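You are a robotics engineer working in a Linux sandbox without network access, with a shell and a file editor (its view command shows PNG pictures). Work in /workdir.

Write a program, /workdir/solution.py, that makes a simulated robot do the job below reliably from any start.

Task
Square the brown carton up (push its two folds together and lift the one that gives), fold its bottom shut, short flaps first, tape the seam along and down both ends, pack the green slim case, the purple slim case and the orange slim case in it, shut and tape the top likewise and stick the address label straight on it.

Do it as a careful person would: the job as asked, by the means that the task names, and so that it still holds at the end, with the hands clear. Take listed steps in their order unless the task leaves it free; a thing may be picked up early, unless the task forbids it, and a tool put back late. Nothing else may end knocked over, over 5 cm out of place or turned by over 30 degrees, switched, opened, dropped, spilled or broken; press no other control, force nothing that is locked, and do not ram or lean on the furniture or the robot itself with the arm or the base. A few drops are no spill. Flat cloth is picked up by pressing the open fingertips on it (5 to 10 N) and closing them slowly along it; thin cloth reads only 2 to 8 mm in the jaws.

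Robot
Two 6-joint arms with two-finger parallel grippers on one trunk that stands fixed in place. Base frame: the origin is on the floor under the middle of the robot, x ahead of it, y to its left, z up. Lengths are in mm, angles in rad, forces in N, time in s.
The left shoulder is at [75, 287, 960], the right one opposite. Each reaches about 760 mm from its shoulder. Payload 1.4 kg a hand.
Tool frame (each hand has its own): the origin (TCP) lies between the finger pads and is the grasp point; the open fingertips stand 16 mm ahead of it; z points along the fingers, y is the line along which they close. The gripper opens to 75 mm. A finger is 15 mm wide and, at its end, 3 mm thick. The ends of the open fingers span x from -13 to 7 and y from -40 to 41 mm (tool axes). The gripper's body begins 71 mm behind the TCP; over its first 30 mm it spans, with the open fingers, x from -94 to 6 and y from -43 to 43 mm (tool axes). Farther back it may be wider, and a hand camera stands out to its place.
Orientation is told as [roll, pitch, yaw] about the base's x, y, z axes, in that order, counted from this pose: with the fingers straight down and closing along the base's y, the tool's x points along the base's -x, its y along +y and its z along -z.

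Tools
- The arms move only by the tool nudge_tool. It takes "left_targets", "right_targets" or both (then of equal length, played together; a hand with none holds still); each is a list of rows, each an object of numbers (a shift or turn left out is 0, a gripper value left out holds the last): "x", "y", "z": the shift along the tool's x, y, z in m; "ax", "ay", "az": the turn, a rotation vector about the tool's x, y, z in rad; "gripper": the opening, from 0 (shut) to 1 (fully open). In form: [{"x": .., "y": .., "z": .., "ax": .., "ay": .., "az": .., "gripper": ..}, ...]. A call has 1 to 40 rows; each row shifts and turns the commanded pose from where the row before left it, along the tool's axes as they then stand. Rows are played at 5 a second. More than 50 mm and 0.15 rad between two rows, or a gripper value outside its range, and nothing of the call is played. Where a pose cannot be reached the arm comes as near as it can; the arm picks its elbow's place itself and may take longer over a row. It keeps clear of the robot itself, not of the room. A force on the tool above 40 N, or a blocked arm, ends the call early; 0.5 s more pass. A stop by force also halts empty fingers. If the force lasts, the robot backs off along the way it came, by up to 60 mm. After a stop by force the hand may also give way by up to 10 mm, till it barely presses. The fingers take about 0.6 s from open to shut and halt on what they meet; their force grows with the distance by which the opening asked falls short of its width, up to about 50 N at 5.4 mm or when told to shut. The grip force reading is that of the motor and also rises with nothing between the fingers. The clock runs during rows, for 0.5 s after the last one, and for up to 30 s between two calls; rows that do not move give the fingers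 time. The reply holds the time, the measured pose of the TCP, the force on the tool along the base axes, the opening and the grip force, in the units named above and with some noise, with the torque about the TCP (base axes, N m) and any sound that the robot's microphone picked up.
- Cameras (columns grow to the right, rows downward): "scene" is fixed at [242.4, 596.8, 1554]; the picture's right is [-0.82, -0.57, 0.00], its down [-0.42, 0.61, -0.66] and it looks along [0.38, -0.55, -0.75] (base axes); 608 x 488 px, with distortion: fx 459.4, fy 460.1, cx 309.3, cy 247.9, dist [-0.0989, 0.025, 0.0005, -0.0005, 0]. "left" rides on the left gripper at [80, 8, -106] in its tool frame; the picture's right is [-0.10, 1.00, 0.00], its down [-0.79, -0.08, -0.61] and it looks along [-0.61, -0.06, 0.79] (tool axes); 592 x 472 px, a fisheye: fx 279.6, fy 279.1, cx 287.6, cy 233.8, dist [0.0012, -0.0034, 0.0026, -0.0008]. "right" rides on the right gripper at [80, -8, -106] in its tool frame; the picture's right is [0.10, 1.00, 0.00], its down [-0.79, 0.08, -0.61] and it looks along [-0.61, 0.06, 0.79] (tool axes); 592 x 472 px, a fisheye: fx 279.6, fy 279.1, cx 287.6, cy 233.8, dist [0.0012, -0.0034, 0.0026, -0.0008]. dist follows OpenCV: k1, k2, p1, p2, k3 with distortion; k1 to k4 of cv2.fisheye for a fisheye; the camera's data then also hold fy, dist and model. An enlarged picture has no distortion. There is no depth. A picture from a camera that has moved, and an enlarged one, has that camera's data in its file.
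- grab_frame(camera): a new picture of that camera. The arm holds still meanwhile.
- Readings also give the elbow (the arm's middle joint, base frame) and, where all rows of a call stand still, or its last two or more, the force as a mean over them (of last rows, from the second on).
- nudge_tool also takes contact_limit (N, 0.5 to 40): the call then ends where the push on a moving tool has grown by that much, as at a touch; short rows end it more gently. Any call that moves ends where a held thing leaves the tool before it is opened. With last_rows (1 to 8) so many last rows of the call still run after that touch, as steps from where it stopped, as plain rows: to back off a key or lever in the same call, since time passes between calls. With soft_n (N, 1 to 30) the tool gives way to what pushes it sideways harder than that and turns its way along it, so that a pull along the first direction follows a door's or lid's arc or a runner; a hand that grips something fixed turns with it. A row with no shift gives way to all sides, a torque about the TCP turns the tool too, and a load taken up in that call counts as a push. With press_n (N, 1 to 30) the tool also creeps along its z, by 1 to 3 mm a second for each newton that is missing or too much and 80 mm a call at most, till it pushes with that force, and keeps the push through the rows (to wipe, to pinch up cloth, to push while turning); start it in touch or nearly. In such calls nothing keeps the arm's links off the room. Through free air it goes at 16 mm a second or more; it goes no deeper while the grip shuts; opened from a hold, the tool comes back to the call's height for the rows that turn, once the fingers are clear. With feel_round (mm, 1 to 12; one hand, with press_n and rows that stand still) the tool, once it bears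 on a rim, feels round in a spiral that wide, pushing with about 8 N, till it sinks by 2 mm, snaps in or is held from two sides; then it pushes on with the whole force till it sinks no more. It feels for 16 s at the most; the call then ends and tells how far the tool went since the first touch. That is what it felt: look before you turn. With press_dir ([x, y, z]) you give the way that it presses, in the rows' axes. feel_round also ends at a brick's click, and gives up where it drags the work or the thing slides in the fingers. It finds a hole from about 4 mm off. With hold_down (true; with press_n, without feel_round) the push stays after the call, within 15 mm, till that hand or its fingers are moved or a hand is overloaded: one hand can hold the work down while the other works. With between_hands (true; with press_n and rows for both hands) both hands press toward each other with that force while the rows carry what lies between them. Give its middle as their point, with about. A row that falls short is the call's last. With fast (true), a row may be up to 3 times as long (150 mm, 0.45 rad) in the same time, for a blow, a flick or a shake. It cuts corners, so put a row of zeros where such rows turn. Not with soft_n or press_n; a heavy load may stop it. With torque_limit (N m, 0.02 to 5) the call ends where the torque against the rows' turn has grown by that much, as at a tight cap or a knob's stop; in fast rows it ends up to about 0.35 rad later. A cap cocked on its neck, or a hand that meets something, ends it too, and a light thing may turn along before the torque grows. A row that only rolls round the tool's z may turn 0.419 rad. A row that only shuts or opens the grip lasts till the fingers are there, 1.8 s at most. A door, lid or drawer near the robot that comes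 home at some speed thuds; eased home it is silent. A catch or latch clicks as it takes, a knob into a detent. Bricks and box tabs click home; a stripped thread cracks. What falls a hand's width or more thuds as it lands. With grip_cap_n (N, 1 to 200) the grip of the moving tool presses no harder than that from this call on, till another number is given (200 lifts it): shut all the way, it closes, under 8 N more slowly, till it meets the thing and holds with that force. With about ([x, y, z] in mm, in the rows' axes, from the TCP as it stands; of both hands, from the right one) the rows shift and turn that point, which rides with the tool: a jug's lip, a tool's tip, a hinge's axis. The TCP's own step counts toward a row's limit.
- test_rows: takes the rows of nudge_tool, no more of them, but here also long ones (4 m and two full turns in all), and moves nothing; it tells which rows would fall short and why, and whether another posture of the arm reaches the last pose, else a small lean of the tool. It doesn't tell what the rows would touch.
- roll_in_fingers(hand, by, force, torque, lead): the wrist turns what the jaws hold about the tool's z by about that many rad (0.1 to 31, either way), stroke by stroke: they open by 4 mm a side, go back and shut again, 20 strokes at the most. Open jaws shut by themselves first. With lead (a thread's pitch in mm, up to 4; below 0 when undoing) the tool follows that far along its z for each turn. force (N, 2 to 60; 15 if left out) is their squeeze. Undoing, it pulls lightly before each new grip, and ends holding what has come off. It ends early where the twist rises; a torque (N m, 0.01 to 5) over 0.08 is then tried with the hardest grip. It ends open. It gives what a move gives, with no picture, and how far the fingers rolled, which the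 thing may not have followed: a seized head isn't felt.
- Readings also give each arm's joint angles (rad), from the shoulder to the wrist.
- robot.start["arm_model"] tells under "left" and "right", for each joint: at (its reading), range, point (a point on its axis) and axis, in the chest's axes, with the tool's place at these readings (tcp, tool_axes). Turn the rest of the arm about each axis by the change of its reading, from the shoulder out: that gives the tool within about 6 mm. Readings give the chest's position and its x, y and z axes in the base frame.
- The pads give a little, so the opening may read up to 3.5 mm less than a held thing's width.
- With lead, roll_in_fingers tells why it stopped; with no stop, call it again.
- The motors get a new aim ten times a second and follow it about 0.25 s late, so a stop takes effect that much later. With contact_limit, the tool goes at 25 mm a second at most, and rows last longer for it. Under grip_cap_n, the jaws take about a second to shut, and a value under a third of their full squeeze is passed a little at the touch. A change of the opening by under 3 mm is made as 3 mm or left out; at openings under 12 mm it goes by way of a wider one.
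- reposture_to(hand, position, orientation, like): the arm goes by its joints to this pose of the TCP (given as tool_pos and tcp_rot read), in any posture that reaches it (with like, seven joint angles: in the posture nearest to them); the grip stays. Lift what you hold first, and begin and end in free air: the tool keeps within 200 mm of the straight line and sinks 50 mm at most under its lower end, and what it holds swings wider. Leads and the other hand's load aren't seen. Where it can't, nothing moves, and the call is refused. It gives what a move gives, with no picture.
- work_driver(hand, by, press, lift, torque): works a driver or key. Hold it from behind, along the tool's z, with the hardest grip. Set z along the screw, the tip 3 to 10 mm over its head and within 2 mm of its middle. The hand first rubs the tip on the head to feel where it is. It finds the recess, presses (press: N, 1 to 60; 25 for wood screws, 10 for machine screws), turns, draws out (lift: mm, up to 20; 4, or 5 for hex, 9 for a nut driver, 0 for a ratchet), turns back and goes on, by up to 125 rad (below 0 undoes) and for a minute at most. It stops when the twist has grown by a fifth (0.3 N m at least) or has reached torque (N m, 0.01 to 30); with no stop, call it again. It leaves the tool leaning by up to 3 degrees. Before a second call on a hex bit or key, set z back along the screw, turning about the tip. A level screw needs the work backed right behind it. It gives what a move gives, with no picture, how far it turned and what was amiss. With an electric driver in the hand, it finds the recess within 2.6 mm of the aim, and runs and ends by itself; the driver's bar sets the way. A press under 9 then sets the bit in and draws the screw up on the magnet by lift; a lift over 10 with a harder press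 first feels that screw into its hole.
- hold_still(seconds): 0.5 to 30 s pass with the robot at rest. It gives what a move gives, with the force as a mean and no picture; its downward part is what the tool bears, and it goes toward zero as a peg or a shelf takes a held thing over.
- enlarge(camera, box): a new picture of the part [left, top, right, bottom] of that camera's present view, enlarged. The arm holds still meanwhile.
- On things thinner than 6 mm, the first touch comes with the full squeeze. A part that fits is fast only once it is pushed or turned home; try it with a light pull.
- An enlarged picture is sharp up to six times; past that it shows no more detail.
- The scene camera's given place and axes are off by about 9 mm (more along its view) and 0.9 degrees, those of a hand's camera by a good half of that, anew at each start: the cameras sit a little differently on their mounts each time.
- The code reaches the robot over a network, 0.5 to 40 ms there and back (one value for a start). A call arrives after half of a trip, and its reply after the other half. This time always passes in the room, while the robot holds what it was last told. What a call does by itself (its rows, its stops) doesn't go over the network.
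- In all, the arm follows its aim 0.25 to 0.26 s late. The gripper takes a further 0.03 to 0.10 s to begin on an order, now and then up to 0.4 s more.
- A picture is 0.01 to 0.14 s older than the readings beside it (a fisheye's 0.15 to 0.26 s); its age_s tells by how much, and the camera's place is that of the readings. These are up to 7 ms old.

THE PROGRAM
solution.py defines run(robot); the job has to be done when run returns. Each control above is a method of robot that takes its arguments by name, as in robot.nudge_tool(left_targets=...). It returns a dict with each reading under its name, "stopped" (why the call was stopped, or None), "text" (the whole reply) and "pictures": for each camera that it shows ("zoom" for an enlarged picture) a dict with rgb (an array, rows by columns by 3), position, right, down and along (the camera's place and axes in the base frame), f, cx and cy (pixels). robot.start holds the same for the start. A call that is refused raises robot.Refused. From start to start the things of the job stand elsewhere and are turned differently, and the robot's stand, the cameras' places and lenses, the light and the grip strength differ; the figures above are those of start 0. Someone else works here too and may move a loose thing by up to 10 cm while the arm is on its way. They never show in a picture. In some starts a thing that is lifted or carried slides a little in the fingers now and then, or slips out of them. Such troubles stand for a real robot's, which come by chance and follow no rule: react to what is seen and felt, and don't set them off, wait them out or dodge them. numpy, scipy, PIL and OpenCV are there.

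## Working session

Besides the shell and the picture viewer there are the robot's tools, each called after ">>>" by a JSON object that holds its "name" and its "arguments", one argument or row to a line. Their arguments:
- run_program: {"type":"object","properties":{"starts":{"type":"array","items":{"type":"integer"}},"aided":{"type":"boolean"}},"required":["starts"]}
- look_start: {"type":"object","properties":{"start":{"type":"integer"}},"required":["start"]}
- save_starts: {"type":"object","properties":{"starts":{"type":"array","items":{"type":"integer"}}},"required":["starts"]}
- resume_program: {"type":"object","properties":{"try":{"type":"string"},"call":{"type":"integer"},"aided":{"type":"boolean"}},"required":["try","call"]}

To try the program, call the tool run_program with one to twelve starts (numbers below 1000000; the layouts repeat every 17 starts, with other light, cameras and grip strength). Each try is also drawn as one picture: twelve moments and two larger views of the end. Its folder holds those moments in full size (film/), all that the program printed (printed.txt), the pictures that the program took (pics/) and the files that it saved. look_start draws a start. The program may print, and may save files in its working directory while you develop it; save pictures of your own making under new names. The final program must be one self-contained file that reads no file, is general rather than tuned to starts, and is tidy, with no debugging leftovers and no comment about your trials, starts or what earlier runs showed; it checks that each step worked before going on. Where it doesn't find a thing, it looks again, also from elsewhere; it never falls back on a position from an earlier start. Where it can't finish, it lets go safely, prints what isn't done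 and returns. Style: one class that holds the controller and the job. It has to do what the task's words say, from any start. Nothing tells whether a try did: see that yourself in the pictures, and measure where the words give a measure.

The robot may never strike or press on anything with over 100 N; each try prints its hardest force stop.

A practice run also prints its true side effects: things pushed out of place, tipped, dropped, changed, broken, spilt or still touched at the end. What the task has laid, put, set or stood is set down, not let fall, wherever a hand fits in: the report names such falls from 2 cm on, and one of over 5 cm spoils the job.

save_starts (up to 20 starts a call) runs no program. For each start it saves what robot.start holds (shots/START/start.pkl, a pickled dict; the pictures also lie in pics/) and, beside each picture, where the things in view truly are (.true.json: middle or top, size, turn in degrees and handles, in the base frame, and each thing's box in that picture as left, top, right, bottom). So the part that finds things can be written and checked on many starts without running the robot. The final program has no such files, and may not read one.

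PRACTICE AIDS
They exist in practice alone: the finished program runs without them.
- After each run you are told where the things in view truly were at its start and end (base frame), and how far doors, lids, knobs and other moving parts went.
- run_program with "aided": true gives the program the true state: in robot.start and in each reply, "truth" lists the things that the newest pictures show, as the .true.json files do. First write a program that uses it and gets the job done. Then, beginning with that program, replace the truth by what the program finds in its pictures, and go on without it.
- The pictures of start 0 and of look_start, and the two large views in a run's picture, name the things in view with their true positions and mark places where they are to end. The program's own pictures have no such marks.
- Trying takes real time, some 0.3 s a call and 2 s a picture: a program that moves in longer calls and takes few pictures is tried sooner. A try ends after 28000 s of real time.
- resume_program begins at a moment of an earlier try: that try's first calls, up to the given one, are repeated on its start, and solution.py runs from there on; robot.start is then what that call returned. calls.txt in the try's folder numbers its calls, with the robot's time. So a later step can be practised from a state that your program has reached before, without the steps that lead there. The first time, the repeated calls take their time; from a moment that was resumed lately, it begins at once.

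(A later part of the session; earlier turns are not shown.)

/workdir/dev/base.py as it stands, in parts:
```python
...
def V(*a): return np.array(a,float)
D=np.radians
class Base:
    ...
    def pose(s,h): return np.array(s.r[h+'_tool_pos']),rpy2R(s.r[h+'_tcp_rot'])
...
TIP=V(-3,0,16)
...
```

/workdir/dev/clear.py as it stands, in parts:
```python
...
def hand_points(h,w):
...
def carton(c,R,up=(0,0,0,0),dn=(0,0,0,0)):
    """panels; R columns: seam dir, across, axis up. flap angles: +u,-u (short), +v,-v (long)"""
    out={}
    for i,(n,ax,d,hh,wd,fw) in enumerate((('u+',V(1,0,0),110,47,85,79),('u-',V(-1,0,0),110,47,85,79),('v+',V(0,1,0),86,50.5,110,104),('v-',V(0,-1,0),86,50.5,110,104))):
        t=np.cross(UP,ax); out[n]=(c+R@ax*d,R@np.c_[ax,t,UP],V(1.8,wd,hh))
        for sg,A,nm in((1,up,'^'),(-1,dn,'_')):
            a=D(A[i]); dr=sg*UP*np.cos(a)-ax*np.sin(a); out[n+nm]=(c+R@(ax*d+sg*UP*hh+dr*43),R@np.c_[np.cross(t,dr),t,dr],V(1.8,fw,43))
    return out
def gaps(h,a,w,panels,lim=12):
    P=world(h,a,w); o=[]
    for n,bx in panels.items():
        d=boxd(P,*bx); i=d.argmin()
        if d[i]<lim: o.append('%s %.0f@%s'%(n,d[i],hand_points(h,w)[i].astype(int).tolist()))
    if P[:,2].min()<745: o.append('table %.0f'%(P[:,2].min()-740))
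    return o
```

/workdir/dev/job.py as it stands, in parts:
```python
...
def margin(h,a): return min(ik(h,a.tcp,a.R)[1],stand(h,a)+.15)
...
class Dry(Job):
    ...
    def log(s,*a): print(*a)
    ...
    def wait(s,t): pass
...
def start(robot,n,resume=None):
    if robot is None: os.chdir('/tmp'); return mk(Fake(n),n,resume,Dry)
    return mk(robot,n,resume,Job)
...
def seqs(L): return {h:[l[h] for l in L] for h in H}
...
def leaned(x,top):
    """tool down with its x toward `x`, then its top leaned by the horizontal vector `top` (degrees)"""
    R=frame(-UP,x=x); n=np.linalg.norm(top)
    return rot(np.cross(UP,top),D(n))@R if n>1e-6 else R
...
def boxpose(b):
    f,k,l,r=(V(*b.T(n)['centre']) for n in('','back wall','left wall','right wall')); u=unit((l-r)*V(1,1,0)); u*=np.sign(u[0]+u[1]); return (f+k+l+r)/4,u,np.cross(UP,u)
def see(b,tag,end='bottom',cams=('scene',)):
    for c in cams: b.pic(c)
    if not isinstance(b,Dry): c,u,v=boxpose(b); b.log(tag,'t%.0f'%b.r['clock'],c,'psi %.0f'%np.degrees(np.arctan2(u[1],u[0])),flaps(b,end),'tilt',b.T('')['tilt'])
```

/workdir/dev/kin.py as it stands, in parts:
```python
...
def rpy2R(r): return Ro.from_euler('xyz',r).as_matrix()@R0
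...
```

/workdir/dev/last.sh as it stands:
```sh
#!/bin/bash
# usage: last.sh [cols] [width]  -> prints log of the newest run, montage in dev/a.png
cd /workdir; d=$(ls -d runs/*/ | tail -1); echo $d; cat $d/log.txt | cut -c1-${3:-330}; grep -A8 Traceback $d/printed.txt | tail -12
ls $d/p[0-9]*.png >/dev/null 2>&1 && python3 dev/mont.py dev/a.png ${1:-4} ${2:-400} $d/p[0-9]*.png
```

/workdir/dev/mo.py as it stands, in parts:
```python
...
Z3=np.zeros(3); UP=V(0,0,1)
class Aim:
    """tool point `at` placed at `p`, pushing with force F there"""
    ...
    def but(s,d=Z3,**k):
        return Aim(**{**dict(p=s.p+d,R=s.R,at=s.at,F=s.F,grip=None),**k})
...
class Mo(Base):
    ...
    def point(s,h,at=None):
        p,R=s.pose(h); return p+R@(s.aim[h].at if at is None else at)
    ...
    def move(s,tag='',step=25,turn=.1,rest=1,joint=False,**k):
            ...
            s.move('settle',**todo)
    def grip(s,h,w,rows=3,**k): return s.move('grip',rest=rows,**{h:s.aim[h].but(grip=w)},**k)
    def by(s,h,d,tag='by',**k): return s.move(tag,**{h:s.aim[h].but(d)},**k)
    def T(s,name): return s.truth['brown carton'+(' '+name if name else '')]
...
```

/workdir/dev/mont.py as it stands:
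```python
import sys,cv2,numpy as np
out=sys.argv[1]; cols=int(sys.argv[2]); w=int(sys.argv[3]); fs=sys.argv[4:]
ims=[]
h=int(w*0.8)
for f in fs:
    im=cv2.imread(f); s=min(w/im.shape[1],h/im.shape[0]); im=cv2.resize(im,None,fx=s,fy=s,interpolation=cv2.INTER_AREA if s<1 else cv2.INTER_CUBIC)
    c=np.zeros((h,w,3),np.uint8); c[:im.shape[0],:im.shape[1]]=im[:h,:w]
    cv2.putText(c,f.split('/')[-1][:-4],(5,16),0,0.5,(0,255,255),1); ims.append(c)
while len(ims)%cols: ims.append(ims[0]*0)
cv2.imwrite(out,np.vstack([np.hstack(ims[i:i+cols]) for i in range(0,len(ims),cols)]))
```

```bash
cd /workdir; sed -i '/^def start(robot,n,resume=None): return mk(robot,n,resume,Mo)/d' dev/mo.py; python3 solution.py | grep -E "!!|Error|^[0-9]" | sed -n '1,14p;43,58p'
```

```text
0.0 left m0.52 ['u+^ -1@[7, -2, 16]']
0.0 right m0.39 ['u-^ -1@[7, 0, 16]']
15.0 left m0.46 ['u+^ -2@[-3, 0, 6]']
15.0 right m0.42 ['u-^ -2@[7, 0, 16]']
30.0 left m0.42 ['u+^ -2@[-14, -4, 6]']
30.0 right m0.47 ['u-^ -2@[-5, -2, 16]']
45.0 left m0.38 ['u+^ -2@[-5, -2, 16]']
45.0 right m0.53 ['u-^ -2@[7, -2, 16]']
60.0 left m0.35 ['u+^ -2@[7, -2, 16]']
60.0 right m0.60 ['u-^ -1@[7, -2, 16]']
75.0 left m0.31 ['u+^ -0@[7, -2, 16]']
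75.0 right m0.66 ['u-^ 0@[7, 2, 16]']
90.0 left m0.31 ['u+^ 1@[-5, -2, 16]']
90.0 right m0.75 ['u-^ 0@[-5, 2, 16]']
30.0 left m0.42 ['u+^ -2@[-14, -4, 6]']
30.0 right m0.47 ['u-^ -2@[-5, -2, 16]']
44.166666666666664 left m0.39 ['u+^ -2@[-5, -2, 16]']
44.166666666666664 right m0.53 ['u-^ -2@[1, -2, 16]']
58.33333333333333 left m0.35 ['u+^ -2@[7, -2, 16]']
58.33333333333333 right m0.59 ['u-^ -1@[7, -2, 16]']
72.5 left m0.31 ['u+^ -1@[7, -2, 16]']
72.5 right m0.65 ['u-^ 0@[7, 2, 16]']
86.66666666666666 left m0.30 ['u+^ 1@[7, -2, 16]']
86.66666666666666 right m0.73 ['u-^ 0@[-5, 2, 16]']
100.83333333333333 left m0.35 ['u+^ 2@[-5, -2, 16]']
100.83333333333333 right m0.79 ['u-^ 0@[7, 2, 16]']
115.0 left m0.39 ['u+^ 2@[-5, 2, 16]']
115.0 right m0.84 ['u-^ 1@[7, 2, 16]']
```

>>> {"name": "resume_program", "arguments": {
  "try": "047_start4",
  "call": 75,
  "aided": true
}}

```text
start 4: the program ran to its end; ended at 204 s after 31 calls; force stops 0; side effects: parcel left bottom is still touched; picture: runs/048_start4/film.png
truly, at the start (base frame, mm): brown carton middle [435.0, 235.0, 742.0], turned -90.0 degrees; green slim case middle [317.0, -175.0, 759.0], turned -90.0 degrees; brown carton inside top [390.0, 235.0, 828.0], turned -90.0 degrees; purple slim case middle [401.0, -175.0, 759.0], turned -90.0 degrees; orange slim case middle [485.0, -175.0, 759.0], turned -90.0 degrees; address label middle [605.0, -180.0, 815.0], turned -90.0 degrees; brown carton right bottom flap middle [345.0, 40.0, 745.0], turned to -0.0 degrees (shut 90.0, open 0.0); brown carton back bottom flap middle [341.0, 65.0, 752.0], turned to 0.0 degrees (shut 90.0, open 0.0); brown carton back wall middle [435.0, 65.0, 752.0], turned to 178.0 degrees (shut 90.0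, open 0.0); brown carton front bottom flap middle [341.0, 235.0, 742.0], turned to 0.0 degrees (shut 90.0, open 0.0); brown carton left bottom flap middle [345.0, 260.0, 749.0], turned to 0.0 degrees (shut 90.0, open 0.0); brown carton back top flap middle [529.0, 65.0, 752.0], turned to 0.0 degrees (shut 90.0, open 0.0); brown carton left wall middle [435.0, 260.0, 749.0], turned to 2.0 degrees (shut 90.0, open 0.0); label feeder middle [631.0, -180.0, 777.0], turned -90.0 degrees; brown carton front top flap middle [529.0, 235.0, 742.0], turned to 0.0 degrees (shut 90.0, open 0.0); brown carton left top flap middle [525.0, 260.0, 749.0], turned to 0.0 degrees (shut 90.0, open 0.0)
truly, at the end (base frame, mm): brown carton middle [374.0, 133.0, 876.0], turned -154.0 degrees; green slim case middle [317.0, -175.0, 759.0], turned -90.0 degrees; brown carton inside top [412.0, 54.0, 921.0], turned -154.0 degrees; purple slim case middle [401.0, -175.0, 759.0], turned -90.0 degrees; orange slim case middle [485.0, -175.0, 759.0], turned -90.0 degrees; address label middle [605.0, -180.0, 815.0], turned -90.0 degrees; brown carton right bottom flap middle [316.0, 9.0, 966.0], turned to 3.2 degrees (shut 90.0, open 0.0); brown carton left bottom flap middle [486.0, 89.0, 951.0], turned to 50.3 degrees (shut 90.0, open 0.0); brown carton front bottom flap middle [374.0, 133.0, 970.0], turned to -1.4 degrees (shut 90.0, open 0.0); brown carton back bottom flap middle [456.0, -22.0, 970.0], turned to -1.5 degrees (shut 90.0, open 0.0); brown carton right wall middle [314.0, 7.0, 876.0], turned to 92.3 degrees (shut 90.0, open 0.0); brown carton left wall middle [516.0, 104.0, 876.0], turned to 92.3 degrees (shut 90.0, open 0.0); brown carton back wall middle [456.0, -21.0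, 876.0], turned to 87.7 degrees (shut 90.0, open 0.0); brown carton right top flap middle [315.0, 8.0, 787.0], turned to 1.2 degrees (shut 90.0, open 0.0); brown carton left top flap middle [516.0, 104.0, 787.0], turned to 0.0 degrees (shut 90.0, open 0.0); brown carton front top flap middle [375.0, 132.0, 783.0], turned to 1.3 degrees (shut 90.0, open 0.0)
truly, parts that move: brown carton right bottom flap turns from 90 (shut) to 0 (open) degrees: -0 at the start, -0 to 15.2 on the way, 3.2 at the end; brown carton back bottom flap turns from 90 (shut) to 0 (open) degrees: 0 at the start, -11.7 to 1.2 on the way, -1.5 at the end; brown carton back wall turns from 90 (shut) to 0 (open) degrees: 178 at the start, 74.7 to 178 on the way, 87.7 at the end; brown carton front bottom flap turns from 90 (shut) to 0 (open) degrees: 0 at the start, -2.1 to 1 on the way, -1.4 at the end; brown carton left bottom flap turns from 90 (shut) to 0 (open) degrees: 0 at the start, 0 to 81.8 on the way, 50.3 at the end; brown carton back top flap turns from 90 (shut) to 0 (open) degrees: 0 at the start, 0 to 1.4 on the way, 1.4 at the end; brown carton left wall turns from 90 (shut) to 0 (open) degrees: 2 at the start, 2 to 105.3 on the way, 92.3 at the end; brown carton front top flap turns from 90 (shut) to 0 (open) degrees: 0 at the start, -0.1 to 1.6 on the way, 1.3 at the end
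```

```bash
cd /workdir; dev/last.sh 5 320 | grep -v " T $"
```

```text
runs/048_start4/
start t122 [381.  37. 876.] psi 17 l 0 r 0 f 1 b -0 sq 93 tilt 90
held 90 t126 [400.2  47.5 876. ] psi 19 l 42 r 15 f -2 b -12 sq 105 tilt 90
free t127 [390.8  43.8 876. ] psi 19 l 32 r 5 f -1 b -3 sq 98 tilt 90
later t133 [390.8  43.2 876. ] psi 19 l 32 r 5 f -1 b -3 sq 98 tilt 90
held 90 t135 [397.5  45.2 876. ] psi 19 l 42 r 14 f -1 b -8 sq 102 tilt 90
waited t156 [397.5  45.5 876. ] psi 20 l 43 r 13 f -1 b -9 sq 102 tilt 90
free t158 [392.5  42.2 876. ] psi 20 l 33 r 5 f -1 b -3 sq 98 tilt 90
later t163 [392.5  42.2 876. ] psi 20 l 33 r 5 f -1 b -3 sq 98 tilt 90
held 115 t166 [398.5  45.2 876. ] psi 21 l 50 r 13 f -1 b -10 sq 100 tilt 90
free t168 [395.2  44.8 876. ] psi 22 l 33 r 5 f -1 b -2 sq 96 tilt 90
later t173 [395.2  44.8 876. ] psi 22 l 33 r 5 f -1 b -2 sq 96 tilt 90
held 115 t176 [415.   53.8 876. ] psi 25 l 78 r 8 f -1 b -4 sq 93 tilt 90
waited t196 [415.   54.5 876. ] psi 26 l 82 r 8 f -1 b -4 sq 92 tilt 90
free t199 [415.   55.8 876. ] psi 26 l 50 r 3 f -1 b -2 sq 92 tilt 90
later t204 [415.   55.8 876. ] psi 26 l 50 r 3 f -1 b -2 sq 92 tilt 90
```

```bash
cd /workdir; python3 - <<'E'
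import pickle,sys
sys.path.insert(0,'dev')
from job import *
h=pickle.load(open('/workdir/runs/048_start4/hist.pkl','rb'))
for e in h:
    if e['n']>75 and e['tag']!='pic':
        print(e['n'],e['tag'],*[(e['aim'][k]['p'],V(*e['r'][k+'_tool_pos'])+rpy2R(e['r'][k+'_tcp_rot'])@TIP-e['aim'][k]['p'],V(*e['r'][k+'_force'])) for k in H])
E
python3 dev/mont.py dev/a.png 2 700 runs/048_start4/p0{78,80}_scene.png
```

```text
76 over (array([ 497.3,  101.3, 1045. ]), array([-1.4, -2.9,  0.7]), array([-6.4,  2.4, -4.2])) (array([ 264.7,  -27.8, 1045. ]), array([ 0.5, -1.6,  2.8]), array([3. , 2.8, 2.6]))
77 down (array([497.3, 101.3, 995. ]), array([2. , 0.8, 1.8]), array([-4.2,  3.7, -3. ])) (array([264.7, -27.8, 995. ]), array([-2.5, -1.7, -3.1]), array([-3.3, -3.4, -3.1]))
79 fold (array([426.4,  79.8, 926. ]), array([34. ,  6.4, 34.2]), array([3.2, 1.7, 9.4])) (array([335.6,  -6.3, 926. ]), array([-18.7, -12.7,  11. ]), array([-6.6, -2. , 15.2]))
81 back (array([453.2,  87.9, 980.7]), array([ 4.1,  3.3, -2.4]), array([ 4.6, -3.4,  1.9])) (array([308.8, -14.4, 980.7]), array([-7.5, -5.8, -5.2]), array([-2.1, -0.6, -3.5]))
83 wait (array([453.2,  87.9, 980.7]), array([ 3.9,  2.2, -2.4]), array([ 4.5, -2.6,  1. ])) (array([308.8, -14.4, 980.7]), array([-7.9, -5.9, -4.8]), array([-1.8, -0.1, -2.6]))
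85 fold (array([426.4,  79.8, 926. ]), array([31.3,  7.6, 34.6]), array([ 2.4,  0.6, 11.4])) (array([335.6,  -6.3, 926. ]), array([-23.9, -19.2,   3.4]), array([-3.7,  0.1,  6.2]))
87 wait (array([426.4,  79.8, 926. ]), array([31.7,  8.6, 32.5]), array([1.7, 2.1, 9.1])) (array([335.6,  -6.3, 926. ]), array([-23.8, -18.8,   3.3]), array([-5.1, -0.7,  6.6]))
89 back (array([453.2,  87.9, 980.7]), array([ 4.1,  2. , -1.5]), array([ 7.3, -5.5,  3.8])) (array([308.8, -14.4, 980.7]), array([-6.2, -6.6, -3.8]), array([-1.8, -0.2, -3.3]))
91 wait (array([453.2,  87.9, 980.7]), array([ 4.1,  1.9, -1.5]), array([ 5.9, -4.1,  3.9])) (array([308.8, -14.4, 980.7]), array([-6.4, -6.3, -2.9]), array([-1.3,  0.2, -3.8]))
93 fold (array([429.9,  80.9, 903.7]), array([33.5,  8.2, 42.9]), array([ 2.3,  2.9, 12.9])) (array([332.1,  -7.4, 903.7]), array([-20.8, -16.9,  21.3]), array([-10.4,  -4. ,  20.7]))
95 back (array([453.2,  87.9, 980.7]), array([4.4, 3.7, 2.2]), array([ 5.5, -4.4,  3. ])) (array([308.8, -14.4, 980.7]), array([-4.3, -4.4, -3.5]), array([-1.9,  1.1, -3.5]))
97 wait (array([453.2,  87.9, 980.7]), array([4.3, 3.6, 2.2]), array([ 6.7, -4.2,  4.9])) (array([308.8, -14.4, 980.7]), array([-4.5, -3.9, -2.8]), array([-2. ,  0.2, -2.9]))
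99 fold (array([429.9,  80.9, 903.7]), array([18.9,  9.6, 29.6]), array([ 3.1, -0.4, 13. ])) (array([332.1,  -7.4, 903.7]), array([-9. , -6.8, 19.5]), array([-5.5, -4.2, 16.2]))
101 wait (array([429.9,  80.9, 903.7]), array([18. , 10.3, 25.8]), array([ 1.8,  1.4, 10.1])) (array([332.1,  -7.4, 903.7]), array([-8.7, -6.6, 19.5]), array([-6.2, -5.2, 14.7]))
103 back (array([453.2,  87.9, 980.7]), array([ 0.3, -0.1, -1.1]), array([ 5.3, -5.2,  2.7])) (array([308.8, -14.4, 980.7]), array([-0.2, -0.9, -0.3]), array([-1.5,  0.7, -1.8]))
105 wait (array([453.2,  87.9, 980.7]), array([ 0.3, -0.1, -1.1]), array([ 5.5, -5.2,  2.5])) (array([308.8, -14.4, 980.7]), array([-0.6, -1.3,  0.5]), array([-1.1,  1.2, -2.3]))
```

View /workdir/dev/a.png

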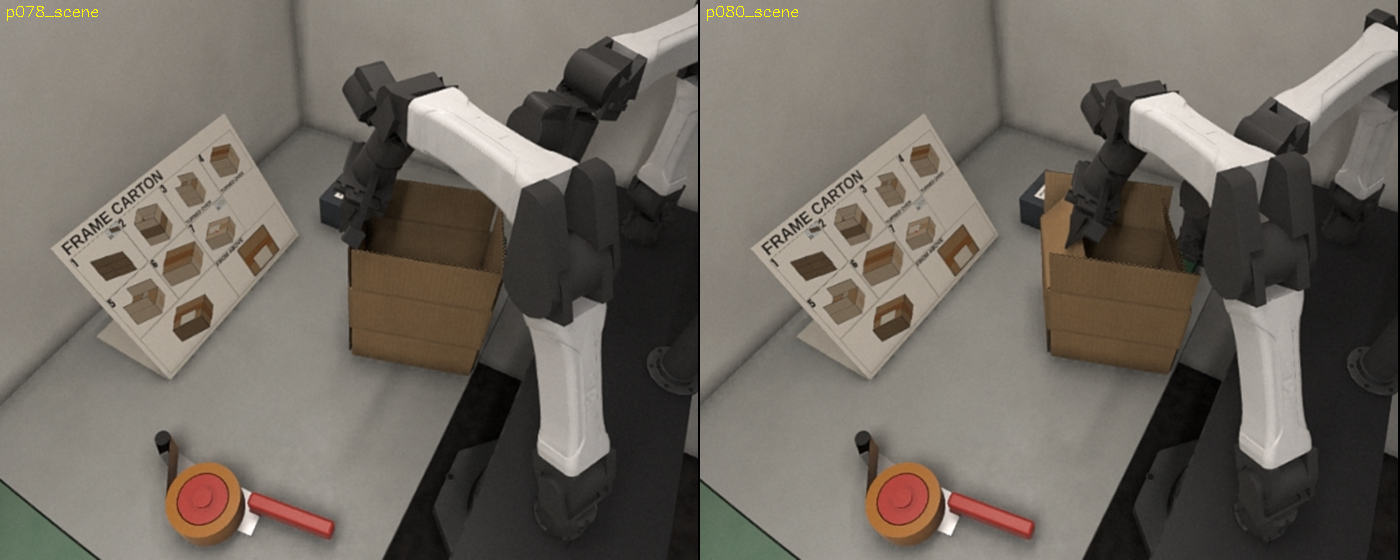

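```bash
cd /workdir
cat >> dev/job.py <<'E'
def onflap(h,hinge,inward,th,r,R,w=0,out=0,at=TIP):
    """closed hand touching the outer face of a flap folded by th"""
    t=D(th); d=UP*np.cos(t)+inward*np.sin(t); n=UP*np.sin(t)-inward*np.cos(t)
    P=(hand_points(h,w)-at)@R.T; P=P[P@d+r<86]
    return Aim(hinge+d*r+n*(out+2-(P@n).min()),R,at,grip=w)
E
cat > solution.py <<'E'
import sys; sys.path.insert(0,'/workdir/dev')
from job import *
def run(robot):
    b=start(robot,4,('047_start4',75)); b.quiet=True
    c,u,v=boxpose(b)
    def short(th,out=0):
        o={}
        for h in H:
            s=SG[h]
            o[h]=onflap(h,c+s*u*108+UP*47,-s*u,th,60,leaned(s*v,-u*np.interp(th,[0,90],[20,8] if s>0 else [10,30])+s*v*18),out=out)
            if not robot and out==0: print(th,h,'m%.2f'%margin(h,o[h]),gaps(h,o[h],0,carton(c,np.c_[u,v,UP],(th,th,0,0))))
        return o
    up=lambda A,z:{h:a.but(UP*z,R=leaned(SG[h]*v,-u*25+SG[h]*v*25),grip=0) for h,a in A.items()}
    b.move('over',**up(short(0,16),60)); b.move('down',**short(0,16)); see(b,'start'); b.quiet=False
    for a,z in((0,30),(30,60),(60,95)):
        b.move('fold',**seqs([short(t) for t in np.linspace(a,z,3)]),step=10); see(b,'held %d'%z)
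    b.quiet=True
    b.move('back',**seqs([short(t,8) for t in np.linspace(95,30,4)]),step=20); see(b,'free')
    b.move('up',**up(short(20,16),70))
    b.move('away',right=Aim(V(330,-200,1000),leaned(V(-1,-1,0),V(-10,-10,0)),TIP))
    def both(z,w): return Aim(c+UP*(47+z),leaned(v,-u*5+v*10),TIP,grip=w)
    b.move('mid',left=both(105,75).but(R=leaned(v,-u*15+v*20),grip=75)); 
    for z in (50,0,-25,-45):
        b.move('mid',left=both(z,75),step=10); see(b,'mid %d'%z); b.log(b.point('left')-b.aim['left'].p,b.r['left_force'])
        if not robot: print(z,gaps('left',both(z,75),75,carton(c,np.c_[u,v,UP],(90,90,0,0))))
if __name__=='__main__': run(None)
E
python3 solution.py | grep -E "!!|Error|^-?[0-9]"
```

```text
0.0 left m0.47 ['u+^ -1@[-2, -7, -12]']
0.0 right m0.48 ['u-^ -2@[7, -4, 6]']
15.0 left m0.50 ['u+^ -2@[7, -7, -12]']
15.0 right m0.54 ['u-^ -2@[7, -2, 16]']
30.0 left m0.51 ['u+^ -2@[7, -2, 16]']
30.0 right m0.62 ['u-^ -2@[7, -2, 16]']
30.0 left m0.51 ['u+^ -2@[7, -2, 16]']
30.0 right m0.62 ['u-^ -2@[7, -2, 16]']
45.0 left m0.52 ['u+^ -1@[7, -2, 16]']
45.0 right m0.72 ['u-^ -1@[7, -2, 16]']
60.0 left m0.54 ['u+^ -1@[7, -2, 16]']
60.0 right m0.83 ['u-^ -1@[7, -2, 16]']
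60.0 left m0.54 ['u+^ -1@[7, -2, 16]']
60.0 right m0.83 ['u-^ -1@[7, -2, 16]']
77.5 left m0.57 ['u+^ -0@[7, -2, 16]']
77.5 right m0.98 ['u-^ -0@[7, 2, 16]']
95.0 left m0.61 ['u+^ 0@[7, -2, 16]']
95.0 right m1.08 ['u-^ 0@[7, 2, 16]']
50 []
0 ['u+^ -0@[7, 37, 16]', 'u-^ 1@[-5, -37, 16]', 'v-^ 5@[-95, -61, -51]']
-25 ['u+^ -2@[-13, 43, -4]', 'u-^ -2@[-12, -44, -12]', 'v-^ 5@[-95, -61, -51]']
-45 ['u+^ -2@[-28, 37, -22]', 'u-^ -2@[-4, -37, -33]', 'v+^ 2@[55, 8, -126]', 'v-^ 5@[-95, -61, -51]']
```

>>> {"name": "resume_program", "arguments": {
  "try": "047_start4",
  "call": 75,
  "aided": true
}}

```text
start 4: the program ran to its end; ended at 144 s after 22 calls; force stops 0; side effects: parcel front bottom is still touched; picture: runs/049_start4/film.png
truly, at the start (base frame, mm): brown carton middle [435.0, 235.0, 742.0], turned -90.0 degrees; green slim case middle [317.0, -175.0, 759.0], turned -90.0 degrees; brown carton inside top [390.0, 235.0, 828.0], turned -90.0 degrees; purple slim case middle [401.0, -175.0, 759.0], turned -90.0 degrees; orange slim case middle [485.0, -175.0, 759.0], turned -90.0 degrees; address label middle [605.0, -180.0, 815.0], turned -90.0 degrees; brown carton right bottom flap middle [345.0, 40.0, 745.0], turned to -0.0 degrees (shut 90.0, open 0.0); brown carton back bottom flap middle [341.0, 65.0, 752.0], turned to 0.0 degrees (shut 90.0, open 0.0); brown carton back wall middle [435.0, 65.0, 752.0], turned to 178.0 degrees (shut 90.0, open 0.0); brown carton front bottom flap middle [341.0, 235.0, 742.0], turned to 0.0 degrees (shut 90.0, open 0.0); brown carton left bottom flap middle [345.0, 260.0, 749.0], turned to 0.0 degrees (shut 90.0, open 0.0); brown carton back top flap middle [529.0, 65.0, 752.0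], turned to 0.0 degrees (shut 90.0, open 0.0); brown carton left wall middle [435.0, 260.0, 749.0], turned to 2.0 degrees (shut 90.0, open 0.0); label feeder middle [631.0, -180.0, 777.0], turned -90.0 degrees; brown carton front top flap middle [529.0, 235.0, 742.0], turned to 0.0 degrees (shut 90.0, open 0.0); brown carton left top flap middle [525.0, 260.0, 749.0], turned to 0.0 degrees (shut 90.0, open 0.0)
truly, at the end (base frame, mm): brown carton middle [389.0, 137.0, 876.0], turned -162.0 degrees; green slim case middle [317.0, -175.0, 759.0], turned -90.0 degrees; brown carton inside top [415.0, 55.0, 922.0], turned -162.0 degrees; purple slim case middle [401.0, -175.0, 759.0], turned -90.0 degrees; orange slim case middle [485.0, -175.0, 759.0], turned -90.0 degrees; address label middle [605.0, -180.0, 815.0], turned -90.0 degrees; brown carton right wall middle [307.0, 20.0, 877.0], turned to 88.6 degrees (shut 90.0, open 0.0); brown carton right bottom flap middle [306.0, 21.0, 967.0], turned to -1.5 degrees (shut 90.0, open 0.0); brown carton back wall middle [438.0, -29.0, 878.0], turned to 91.4 degrees (shut 90.0, open 0.0); brown carton front bottom flap middle [389.0, 138.0, 970.0], turned to -0.3 degrees (shut 90.0, open 0.0); brown carton back bottom flap middle [438.0, -30.0, 972.0], turned to -1.5 degrees (shut 90.0, open 0.0); brown carton right top flap middle [308.0, 20.0, 787.0], turned to 1.2 degrees (shut 90.0, open 0.0); brown carton left bottom flap middle [495.0, 81.0, 958.0], turned to 36.7 degrees (shut 90.0, open 0.0); brown carton front top flap middle [390.0, 136.0, 783.0], turned to 0.3 degrees (shut 90.0, open 0.0); brown carton left wall middle [520.0, 87.0, 877.0], turned to 88.6 degrees (shut 90.0, open 0.0); brown carton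 back top flap middle [438.0, -29.0, 784.0], turned to 1.2 degrees (shut 90.0, open 0.0)
truly, parts that move: brown carton right bottom flap turns from 90 (shut) to 0 (open) degrees: -0 at the start, -1.6 to 13.3 on the way, -1.5 at the end; brown carton back bottom flap turns from 90 (shut) to 0 (open) degrees: 0 at the start, -2.5 to 0 on the way, -1.5 at the end; brown carton back wall turns from 90 (shut) to 0 (open) degrees: 178 at the start, 82.1 to 178 on the way, 91.4 at the end; brown carton front bottom flap turns from 90 (shut) to 0 (open) degrees: 0 at the start, -0.3 to 0.7 on the way, -0.3 at the end; brown carton left bottom flap turns from 90 (shut) to 0 (open) degrees: 0 at the start, 0 to 75 on the way, 36.7 at the end; brown carton back top flap turns from 90 (shut) to 0 (open) degrees: 0 at the start, 0 to 1.4 on the way, 1.2 at the end; brown carton left wall turns from 90 (shut) to 0 (open) degrees: 2 at the start, 2 to 97.9 on the way, 88.6 at the end; brown carton front top flap turns from 90 (shut) to 0 (open) degrees: 0 at the start, 0 to 0.3 on the way, 0.3 at the end
```

```bash
cd /workdir; dev/last.sh 3 500 | grep -v " T "
```

```text
runs/049_start4/
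start t122 [381.  37. 876.] psi 17 l 0 r 0 f 1 b -0 sq 93 tilt 90
#79 t=124.7 fold l p[476.3 66.1 981.1] e[16.3 5.5 3.6] r[ 0. -2.8 0.7] F[10 -2 4] g0.0
#79 t=124.7 fold r p[280.3  3.8 975. ] e[-21.6 -9.5 -2.6] r[-1.8 4.7 0.9] F[-5 -1 4] g0.0
held 30 t125 [377.5  36.2 876. ] psi 17 l 19 r 11 f 1 b -0 sq 93 tilt 90
#81 t=126.5 fold l p[467.9 62. 974.3] e[30.4 8.1 16.2] r[ 0.4 -6.4 1.4] F[10 0 6] g0.0
#81 t=126.5 fold r p[290.5  5.3 953. ] e[-34.4 -14.9 -4.4] r[-2.6 7.4 1.8] F[-6 0 8] g0.0
held 60 t126 [388.2  42.  876. ] psi 18 l 32 r 13 f 0 b -2 sq 98 tilt 90
#83 t=128.3 fold l p[463.3 55.5 945.1] e[36.5 4.8 22.2] r[-0.3 -8.6 1.4] F[2 2 5] g0.0
#83 t=128.3 fold r p[314.5 12.5 918.9] e[-20.8 -10.8 -4.8] r[-1.9 4.6 1.2] F[-5 -2 4] g0.0
held 95 t128 [421.  50. 876.] psi 17 l 75 r 1 f 0 b -2 sq 93 tilt 90
free t131 [438.5  58.5 876. ] psi 16 l 37 r 1 f 0 b -2 sq 92 tilt 90
mid 50 t139 [433.  54. 876.] psi 15 l 37 r -2 f 0 b -2 sq 90 tilt 90
[-0.2 -3.7  2.6] [-5.9, 3.4, -2.8]
mid 0 t141 [414.  53. 876.] psi 18 l 37 r -2 f 0 b -2 sq 89 tilt 90
[-2.  -2.3 -3.5] [4.1, -3.7, 0.9]
mid -25 t142 [414.   52.8 876. ] psi 17 l 37 r -2 f 0 b -2 sq 89 tilt 90
[-2.5 -2.2 -0.5] [0.7, -1.5, 2.1]
mid -45 t144 [413.5  53.8 877. ] psi 17 l 37 r -2 f -0 b -2 sq 89 tilt 90
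[-3.6  4.   7.7] [0.9, -2.2, 7.5]
```

View /workdir/dev/a.png

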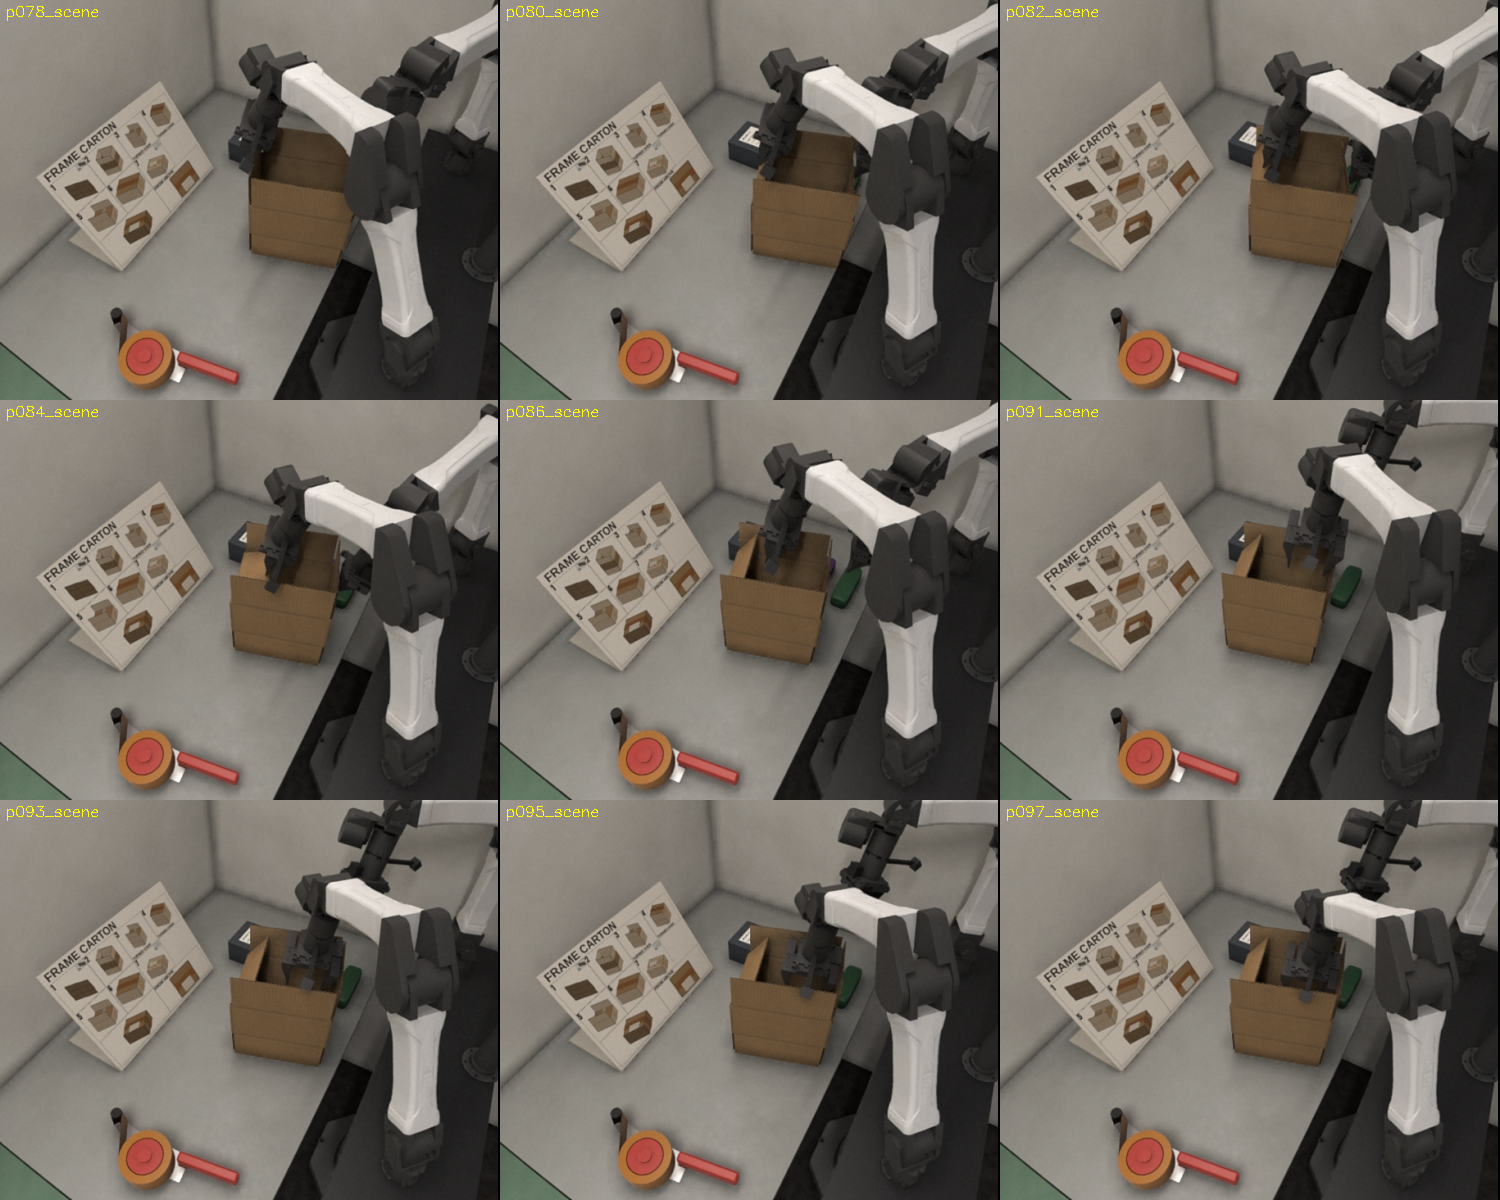

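```bash
cd /workdir
python3 - <<'E'
s=open('/workdir/dev/mo.py').read()
s=s.replace("    def grip(s,h,w,rows=3","""    def extra(s,h):
        \"\"\"force at the aim's point that the arm exerts beyond friction and load\"\"\"
        a=s.aim[h]; p,R=s.pose(h); q=ik(h,p,R)[0]; qc=ik(h,*s.cmd[h])[0]-s.lead[h]
        J=jac(h,q); J=J[:3]+np.cross(J[3:].T,R@a.at/1000).T; W,com=s.load[h]
        tau=qc-q-jac(h,q).T@np.r_[W*UP,np.cross(R@com,W*UP)/1000]/KP
        return np.linalg.solve(J@(J.T/KP[:,None]),J@tau)
    def track(s,tag,steps,top=20,**k):
        \"\"\"follow the steps one call each, carrying the force found so far forward\"\"\"
        for st in steps:
            for h,a in st.items():
                F=s.extra(h); F=s.aim[h].F+.9*(F-s.aim[h].F); a.F=F*min(1,top/max(np.linalg.norm(F),1e-6))
            r=s.move(tag,**st,**k)
            if r['stopped']: break
        return r
    def grip(s,h,w,rows=3""")
open('/workdir/dev/mo.py','w').write(s)
E
cat > solution.py <<'E'
import sys; sys.path.insert(0,'/workdir/dev')
from job import *
def run(robot):
    b=start(robot,4,('047_start4',75)); b.quiet=True
    c,u,v=boxpose(b); B=np.c_[u,v,UP]
    def short(th,out=0,N=0):
        o={}
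        for h in H:
            s=SG[h]
            o[h]=onflap(h,c+s*u*108+UP*47,-s*u,th,66,leaned(s*v,-u*np.interp(th,[0,90],[20,8] if s>0 else [10,32])+s*v*18),out=out)
            o[h].F=-N*s*u
        return o
    def rep(tag,hs=H):
        see(b,tag); b.log('     ',*[f'{h[0]} e{(b.point(h)-b.aim[h].p)@B} F{b.extra(h)@B}' for h in hs])
    up=lambda A,z:{h:a.but(UP*z,R=leaned(SG[h]*v,-u*25+SG[h]*v*25),grip=0,F=Z3) for h,a in A.items()}
    b.move('over',**up(short(0,16),60)); b.move('down',**short(0,16)); b.move('touch',**short(5,0,2.5)); rep('start')
    for th in range(10,91,20):
        b.track('fold',[short(t) for t in (th,th+10) if t<95]); rep('held %d'%(th+10))
    b.track('fold',[short(90)]); rep('90'); b.wait(10); rep('waited')
    b.move('back',right=[short(t,8)['right'] for t in (70,50,30)]+[up(short(20,16),70)['right'],Aim(V(330,-200,1000),leaned(V(-1,-1,0),V(-10,-10,0)),TIP)]); rep('one')
    def far(th,out=0): return onflap('left',c+u*108+UP*47,-u,th,66,leaned(rot(UP,D(np.interp(th,[90,120],[0,60])))@v,-u*10+v*10),out=out)
    for th in (100,110,120,130): b.track('more',[dict(left=far(th))]); rep('far %d'%th,['left'])
    b.track('more',[dict(left=far(130))]); rep('far',['left'])
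    b.move('back',left=[far(t,8) for t in (110,90,60)]); rep('free',['left'])
if __name__=='__main__': run(None)
E
python3 solution.py | grep -E "!!|Error"
```

```text
(no output)
```

>>> {"name": "resume_program", "arguments": {
  "try": "047_start4",
  "call": 75,
  "aided": true
}}

```text
start 4: the program crashed; ended at 128 s after 11 calls; force stops 0; side effects: parcel left bottom is still touched; parcel right bottom is still touched; picture: runs/050_start4/film.png
truly, at the start (base frame, mm): brown carton middle [435.0, 235.0, 742.0], turned -90.0 degrees; green slim case middle [317.0, -175.0, 759.0], turned -90.0 degrees; brown carton inside top [390.0, 235.0, 828.0], turned -90.0 degrees; purple slim case middle [401.0, -175.0, 759.0], turned -90.0 degrees; orange slim case middle [485.0, -175.0, 759.0], turned -90.0 degrees; address label middle [605.0, -180.0, 815.0], turned -90.0 degrees; brown carton right bottom flap middle [345.0, 40.0, 745.0], turned to -0.0 degrees (shut 90.0, open 0.0); brown carton back bottom flap middle [341.0, 65.0, 752.0], turned to 0.0 degrees (shut 90.0, open 0.0); brown carton back wall middle [435.0, 65.0, 752.0], turned to 178.0 degrees (shut 90.0, open 0.0); brown carton front bottom flap middle [341.0, 235.0, 742.0], turned to 0.0 degrees (shut 90.0, open 0.0); brown carton left bottom flap middle [345.0, 260.0, 749.0], turned to 0.0 degrees (shut 90.0, open 0.0); brown carton back top flap middle [529.0, 65.0, 752.0], turned to 0.0 degrees (shut 90.0, open 0.0); brown carton left wall middle [435.0, 260.0, 749.0], turned to 2.0 degrees (shut 90.0, open 0.0); label feeder middle [631.0, -180.0, 777.0], turned -90.0 degrees; brown carton front top flap middle [529.0, 235.0, 742.0], turned to 0.0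 degrees (shut 90.0, open 0.0); brown carton left top flap middle [525.0, 260.0, 749.0], turned to 0.0 degrees (shut 90.0, open 0.0)
truly, at the end (base frame, mm): brown carton middle [347.0, 117.0, 876.0], turned -162.0 degrees; green slim case middle [317.0, -175.0, 759.0], turned -90.0 degrees; brown carton inside top [374.0, 35.0, 921.0], turned -162.0 degrees; purple slim case middle [401.0, -175.0, 759.0], turned -90.0 degrees; orange slim case middle [485.0, -175.0, 759.0], turned -90.0 degrees; address label middle [605.0, -180.0, 815.0], turned -90.0 degrees; brown carton right bottom flap middle [305.0, 15.0, 951.0], turned to 50.0 degrees (shut 90.0, open 0.0); brown carton left bottom flap middle [466.0, 63.0, 959.0], turned to 33.0 degrees (shut 90.0, open 0.0); brown carton right wall middle [275.0, 2.0, 876.0], turned to 95.0 degrees (shut 90.0, open 0.0); brown carton front bottom flap middle [346.0, 119.0, 970.0], turned to -2.9 degrees (shut 90.0, open 0.0); brown carton back bottom flap middle [416.0, -43.0, 970.0], turned to -0.9 degrees (shut 90.0, open 0.0); brown carton left wall middle [487.0, 73.0, 876.0], turned to 95.0 degrees (shut 90.0, open 0.0); brown carton back wall middle [416.0, -42.0, 876.0], turned to 85.0 degrees (shut 90.0, open 0.0); brown carton right top flap middle [276.0, 2.0, 787.0], turned to 1.3 degrees (shut 90.0, open 0.0); brown carton left top flap middle [487.0, 73.0, 787.0], turned to 0.0 degrees (shut 90.0, open 0.0); brown carton front top flap middle [347.0, 117.0, 783.0], turned to 0.2 degrees (shut 90.0, open 0.0)
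truly, parts that move: brown carton right bottom flap turns from 90 (shut) to 0 (open) degrees: -0 at the start, -0 to 50 on the way, 50 at the end; brown carton back bottom flap turns from 90 (shut) to 0 (open) degrees: 0 at the start, -0.9 to 0 on the way, -0.9 at the end; brown carton back wall turns from 90 (shut) to 0 (open) degrees: 178 at the start, 84.3 to 178 on the way, 85 at the end; brown carton front bottom flap turns from 90 (shut) to 0 (open) degrees: 0 at the start, -3 to 0.7 on the way, -2.9 at the end; brown carton left bottom flap turns from 90 (shut) to 0 (open) degrees: 0 at the start, 0 to 33 on the way, 33 at the end; brown carton back top flap turns from 90 (shut) to 0 (open) degrees: 0 at the start, 0 to 1.4 on the way, 1.4 at the end; brown carton left wall turns from 90 (shut) to 0 (open) degrees: 2 at the start, 2 to 95.8 on the way, 95 at the end; brown carton front top flap turns from 90 (shut) to 0 (open) degrees: 0 at the start, 0 to 0.2 on the way, 0.2 at the end
Traceback (most recent call last):
  File "solution.py", line 18, in run
    b.track('fold',[short(t) for t in (th,th+10) if t<95]); rep('held %d'%(th+10))
    ~~~~~~~^^^^^^^^^^^^^^^^^^^^^^^^^^^^^^^^^^^^^^^^^^^^^^^
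  File "/workdir/dev/mo.py", line 92, in track
    r=s.move(tag,**st,**k)
  File "/workdir/dev/mo.py", line 65, in move
    if 'out of reach' in r['text']: raise RuntimeError('reach '+tag)
                                    ^^^^^^^^^^^^^^^^^^^^^^^^^^^^^^^^
RuntimeError: reach fold
```

```bash
cd /workdir; dev/last.sh 5 320 | grep -v " T "
```

```text
runs/050_start4/
start t123 [379.2  36.5 876. ] psi 17 l 10 r 8 f 1 b -0 sq 93 tilt 90
      l e[-2.8  2.2 -2.3] F[-2.1 -0.3  0.2] r e[ 1.2 -1.   1.1] F[ 2.4  0.3 -0.4]
held 20 t125 [381.5  38.5 876. ] psi 17 l 20 r 14 f 1 b -0 sq 95 tilt 90
      l e[ 3.9  2.3 -2.2] F[-3.5 -0.5  1.6] r e[-5.1  0.1  1.8] F[ 4.3  0.7 -2.6]
held 40 t127 [380.2  37.  878. ] psi 17 l 28 r 40 f -2 b -1 sq 96 tilt 90
      l e[10.6 -1.8  7.3] F[-5.9 -0.3  1. ] r e[-3.7  2.1  0.3] F[ 5.9  0.3 -3.8]
Traceback (most recent call last):
  File "solution.py", line 18, in run
    b.track('fold',[short(t) for t in (th,th+10) if t<95]); rep('held %d'%(th+10))
    ~~~~~~~^^^^^^^^^^^^^^^^^^^^^^^^^^^^^^^^^^^^^^^^^^^^^^^
  File "/workdir/dev/mo.py", line 92, in track
```

```bash
cd /workdir
cat > solution.py <<'E'
import sys; sys.path.insert(0,'/workdir/dev')
from job import *
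def run(robot):
    b=start(robot,4,('050_start4',85)); b.quiet=True
    c,u,v=boxpose(b); B=np.c_[u,v,UP]
    def near(th,out=0): return onflap('right',c-u*108+UP*47,u,th,66,leaned(-v,-u*np.interp(th,[0,90],[10,25])-v*18),out=out)
    def rep(tag,hs=['right']):
        see(b,tag,cams=['right']); b.log('     ',*[f'{h[0]} e{(b.point(h)-b.aim[h].p)@B} F{b.extra(h)@B}' for h in hs])
    b.track('fold',[dict(right=near(t)) for t in (50,60)]); rep('60')
    b.move('off',left=[b.aim['left'].but(u*15+UP*10,F=Z3),b.aim['left'].but(u*20+UP*70+v*50,F=Z3)]); rep('alone')
    b.track('fold',[dict(right=near(t)) for t in (70,80,90,90)]); rep('90')
    for hold in (0,10,20,30,60,120):
        while hold>0: b.wait(min(hold,30)); hold-=30
        rep('held'); a=b.aim['right']
        b.move('back',right=[near(t,6) for t in (70,45)]); rep('free')
        b.move('again',right=[near(70).but(F=a.F/2),a]); b.track('fold',[dict(right=near(90))])
    b.track('fold',[dict(right=near(t)) for t in (100,110,120,120)]); rep('120'); b.wait(20); b.move('back',right=[near(t,6) for t in (100,80,60)]); rep('free')
if __name__=='__main__': run(None)
E
python3 solution.py | grep -E "!!|Error"; tail -3 runs/050_start4/calls.txt | cut -c1-100
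```

```text
84 127.4 s nudge_tool
85 127.5 s grab_frame
86 128.3 s nudge_tool
```

>>> {"name": "resume_program", "arguments": {
  "try": "050_start4",
  "call": 85,
  "aided": true
}}

```text
start 4: the program crashed; ended at 128 s after 1 calls; force stops 0; side effects: parcel left bottom is still touched; parcel right bottom is still touched; picture: runs/051_start4/film.png
truly, at the start (base frame, mm): brown carton middle [435.0, 235.0, 742.0], turned -90.0 degrees; green slim case middle [317.0, -175.0, 759.0], turned -90.0 degrees; brown carton inside top [390.0, 235.0, 828.0], turned -90.0 degrees; purple slim case middle [401.0, -175.0, 759.0], turned -90.0 degrees; orange slim case middle [485.0, -175.0, 759.0], turned -90.0 degrees; address label middle [605.0, -180.0, 815.0], turned -90.0 degrees; brown carton right bottom flap middle [345.0, 40.0, 745.0], turned to -0.0 degrees (shut 90.0, open 0.0); brown carton back bottom flap middle [341.0, 65.0, 752.0], turned to 0.0 degrees (shut 90.0, open 0.0); brown carton back wall middle [435.0, 65.0, 752.0], turned to 178.0 degrees (shut 90.0, open 0.0); brown carton front bottom flap middle [341.0, 235.0, 742.0], turned to 0.0 degrees (shut 90.0, open 0.0); brown carton left bottom flap middle [345.0, 260.0, 749.0], turned to 0.0 degrees (shut 90.0, open 0.0); brown carton back top flap middle [529.0, 65.0, 752.0], turned to 0.0 degrees (shut 90.0, open 0.0); brown carton left wall middle [435.0, 260.0, 749.0], turned to 2.0 degrees (shut 90.0, open 0.0); label feeder middle [631.0, -180.0, 777.0], turned -90.0 degrees; brown carton front top flap middle [529.0, 235.0, 742.0], turned to 0.0 degrees (shut 90.0, open 0.0); brown carton left top flap middle [525.0, 260.0, 749.0], turned to 0.0 degrees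 (shut 90.0, open 0.0)
truly, at the end (base frame, mm): brown carton middle [346.0, 116.0, 878.0], turned -162.0 degrees; green slim case middle [317.0, -175.0, 759.0], turned -90.0 degrees; brown carton inside top [372.0, 33.0, 923.0], turned -162.0 degrees; purple slim case middle [401.0, -175.0, 759.0], turned -90.0 degrees; orange slim case middle [485.0, -175.0, 759.0], turned -90.0 degrees; address label middle [605.0, -180.0, 815.0], turned -90.0 degrees; brown carton right bottom flap middle [299.0, 13.0, 956.0], turned to 41.9 degrees (shut 90.0, open 0.0); brown carton left bottom flap middle [467.0, 61.0, 964.0], turned to 28.3 degrees (shut 90.0, open 0.0); brown carton front bottom flap middle [344.0, 117.0, 972.0], turned to -2.4 degrees (shut 90.0, open 0.0); brown carton right wall middle [274.0, 2.0, 876.0], turned to 95.6 degrees (shut 90.0, open 0.0); brown carton back bottom flap middle [413.0, -45.0, 972.0], turned to -0.7 degrees (shut 90.0, open 0.0); brown carton left wall middle [487.0, 70.0, 880.0], turned to 95.6 degrees (shut 90.0, open 0.0); brown carton back wall middle [414.0, -44.0, 878.0], turned to 84.4 degrees (shut 90.0, open 0.0); brown carton right top flap middle [276.0, 3.0, 787.0], turned to 1.3 degrees (shut 90.0, open 0.0); brown carton left top flap middle [488.0, 71.0, 790.0], turned to 0.0 degrees (shut 90.0, open 0.0); brown carton front top flap middle [347.0, 117.0, 784.0], turned to 0.2 degrees (shut 90.0, open 0.0)
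truly, parts that move: brown carton right bottom flap turns from 90 (shut) to 0 (open) degrees: -0 at the start, -0 to 41.9 on the way, 41.9 at the end; brown carton back bottom flap turns from 90 (shut) to 0 (open) degrees: 0 at the start, -0.7 to 0 on the way, -0.7 at the end; brown carton back wall turns from 90 (shut) to 0 (open) degrees: 178 at the start, 84.3 to 178 on the way, 84.4 at the end; brown carton front bottom flap turns from 90 (shut) to 0 (open) degrees: 0 at the start, -2.4 to 0.7 on the way, -2.4 at the end; brown carton left bottom flap turns from 90 (shut) to 0 (open) degrees: 0 at the start, 0 to 28.3 on the way, 28.3 at the end; brown carton back top flap turns from 90 (shut) to 0 (open) degrees: 0 at the start, 0 to 1.4 on the way, 1.3 at the end; brown carton left wall turns from 90 (shut) to 0 (open) degrees: 2 at the start, 2 to 95.8 on the way, 95.6 at the end; brown carton front top flap turns from 90 (shut) to 0 (open) degrees: 0 at the start, 0 to 0.2 on the way, 0.2 at the end
Traceback (most recent call last):
  File "solution.py", line 9, in run
    b.track('fold',[dict(right=near(t)) for t in (50,60)]); rep('60')
    ~~~~~~~^^^^^^^^^^^^^^^^^^^^^^^^^^^^^^^^^^^^^^^^^^^^^^^
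  File "/workdir/dev/mo.py", line 92, in track
    r=s.move(tag,**st,**k)
  File "/workdir/dev/mo.py", line 65, in move
    if 'out of reach' in r['text']: raise RuntimeError('reach '+tag)
                                    ^^^^^^^^^^^^^^^^^^^^^^^^^^^^^^^^
RuntimeError: reach fold
```

```bash
cd /workdir; dev/last.sh 5 320 | grep -v " T " | paste - - | cut -c1-160
```

```text
runs/051_start4/	Traceback (most recent call last):
  File "<frozen runpy>", line 203, in _run_module_as_main	  File "<frozen runpy>", line 88, in _run_code
  File "solution.py", line 9, in run	    b.track('fold',[dict(right=near(t)) for t in (50,60)]); rep('60')
    ~~~~~~~^^^^^^^^^^^^^^^^^^^^^^^^^^^^^^^^^^^^^^^^^^^^^^^	  File "/workdir/dev/mo.py", line 92, in track
```

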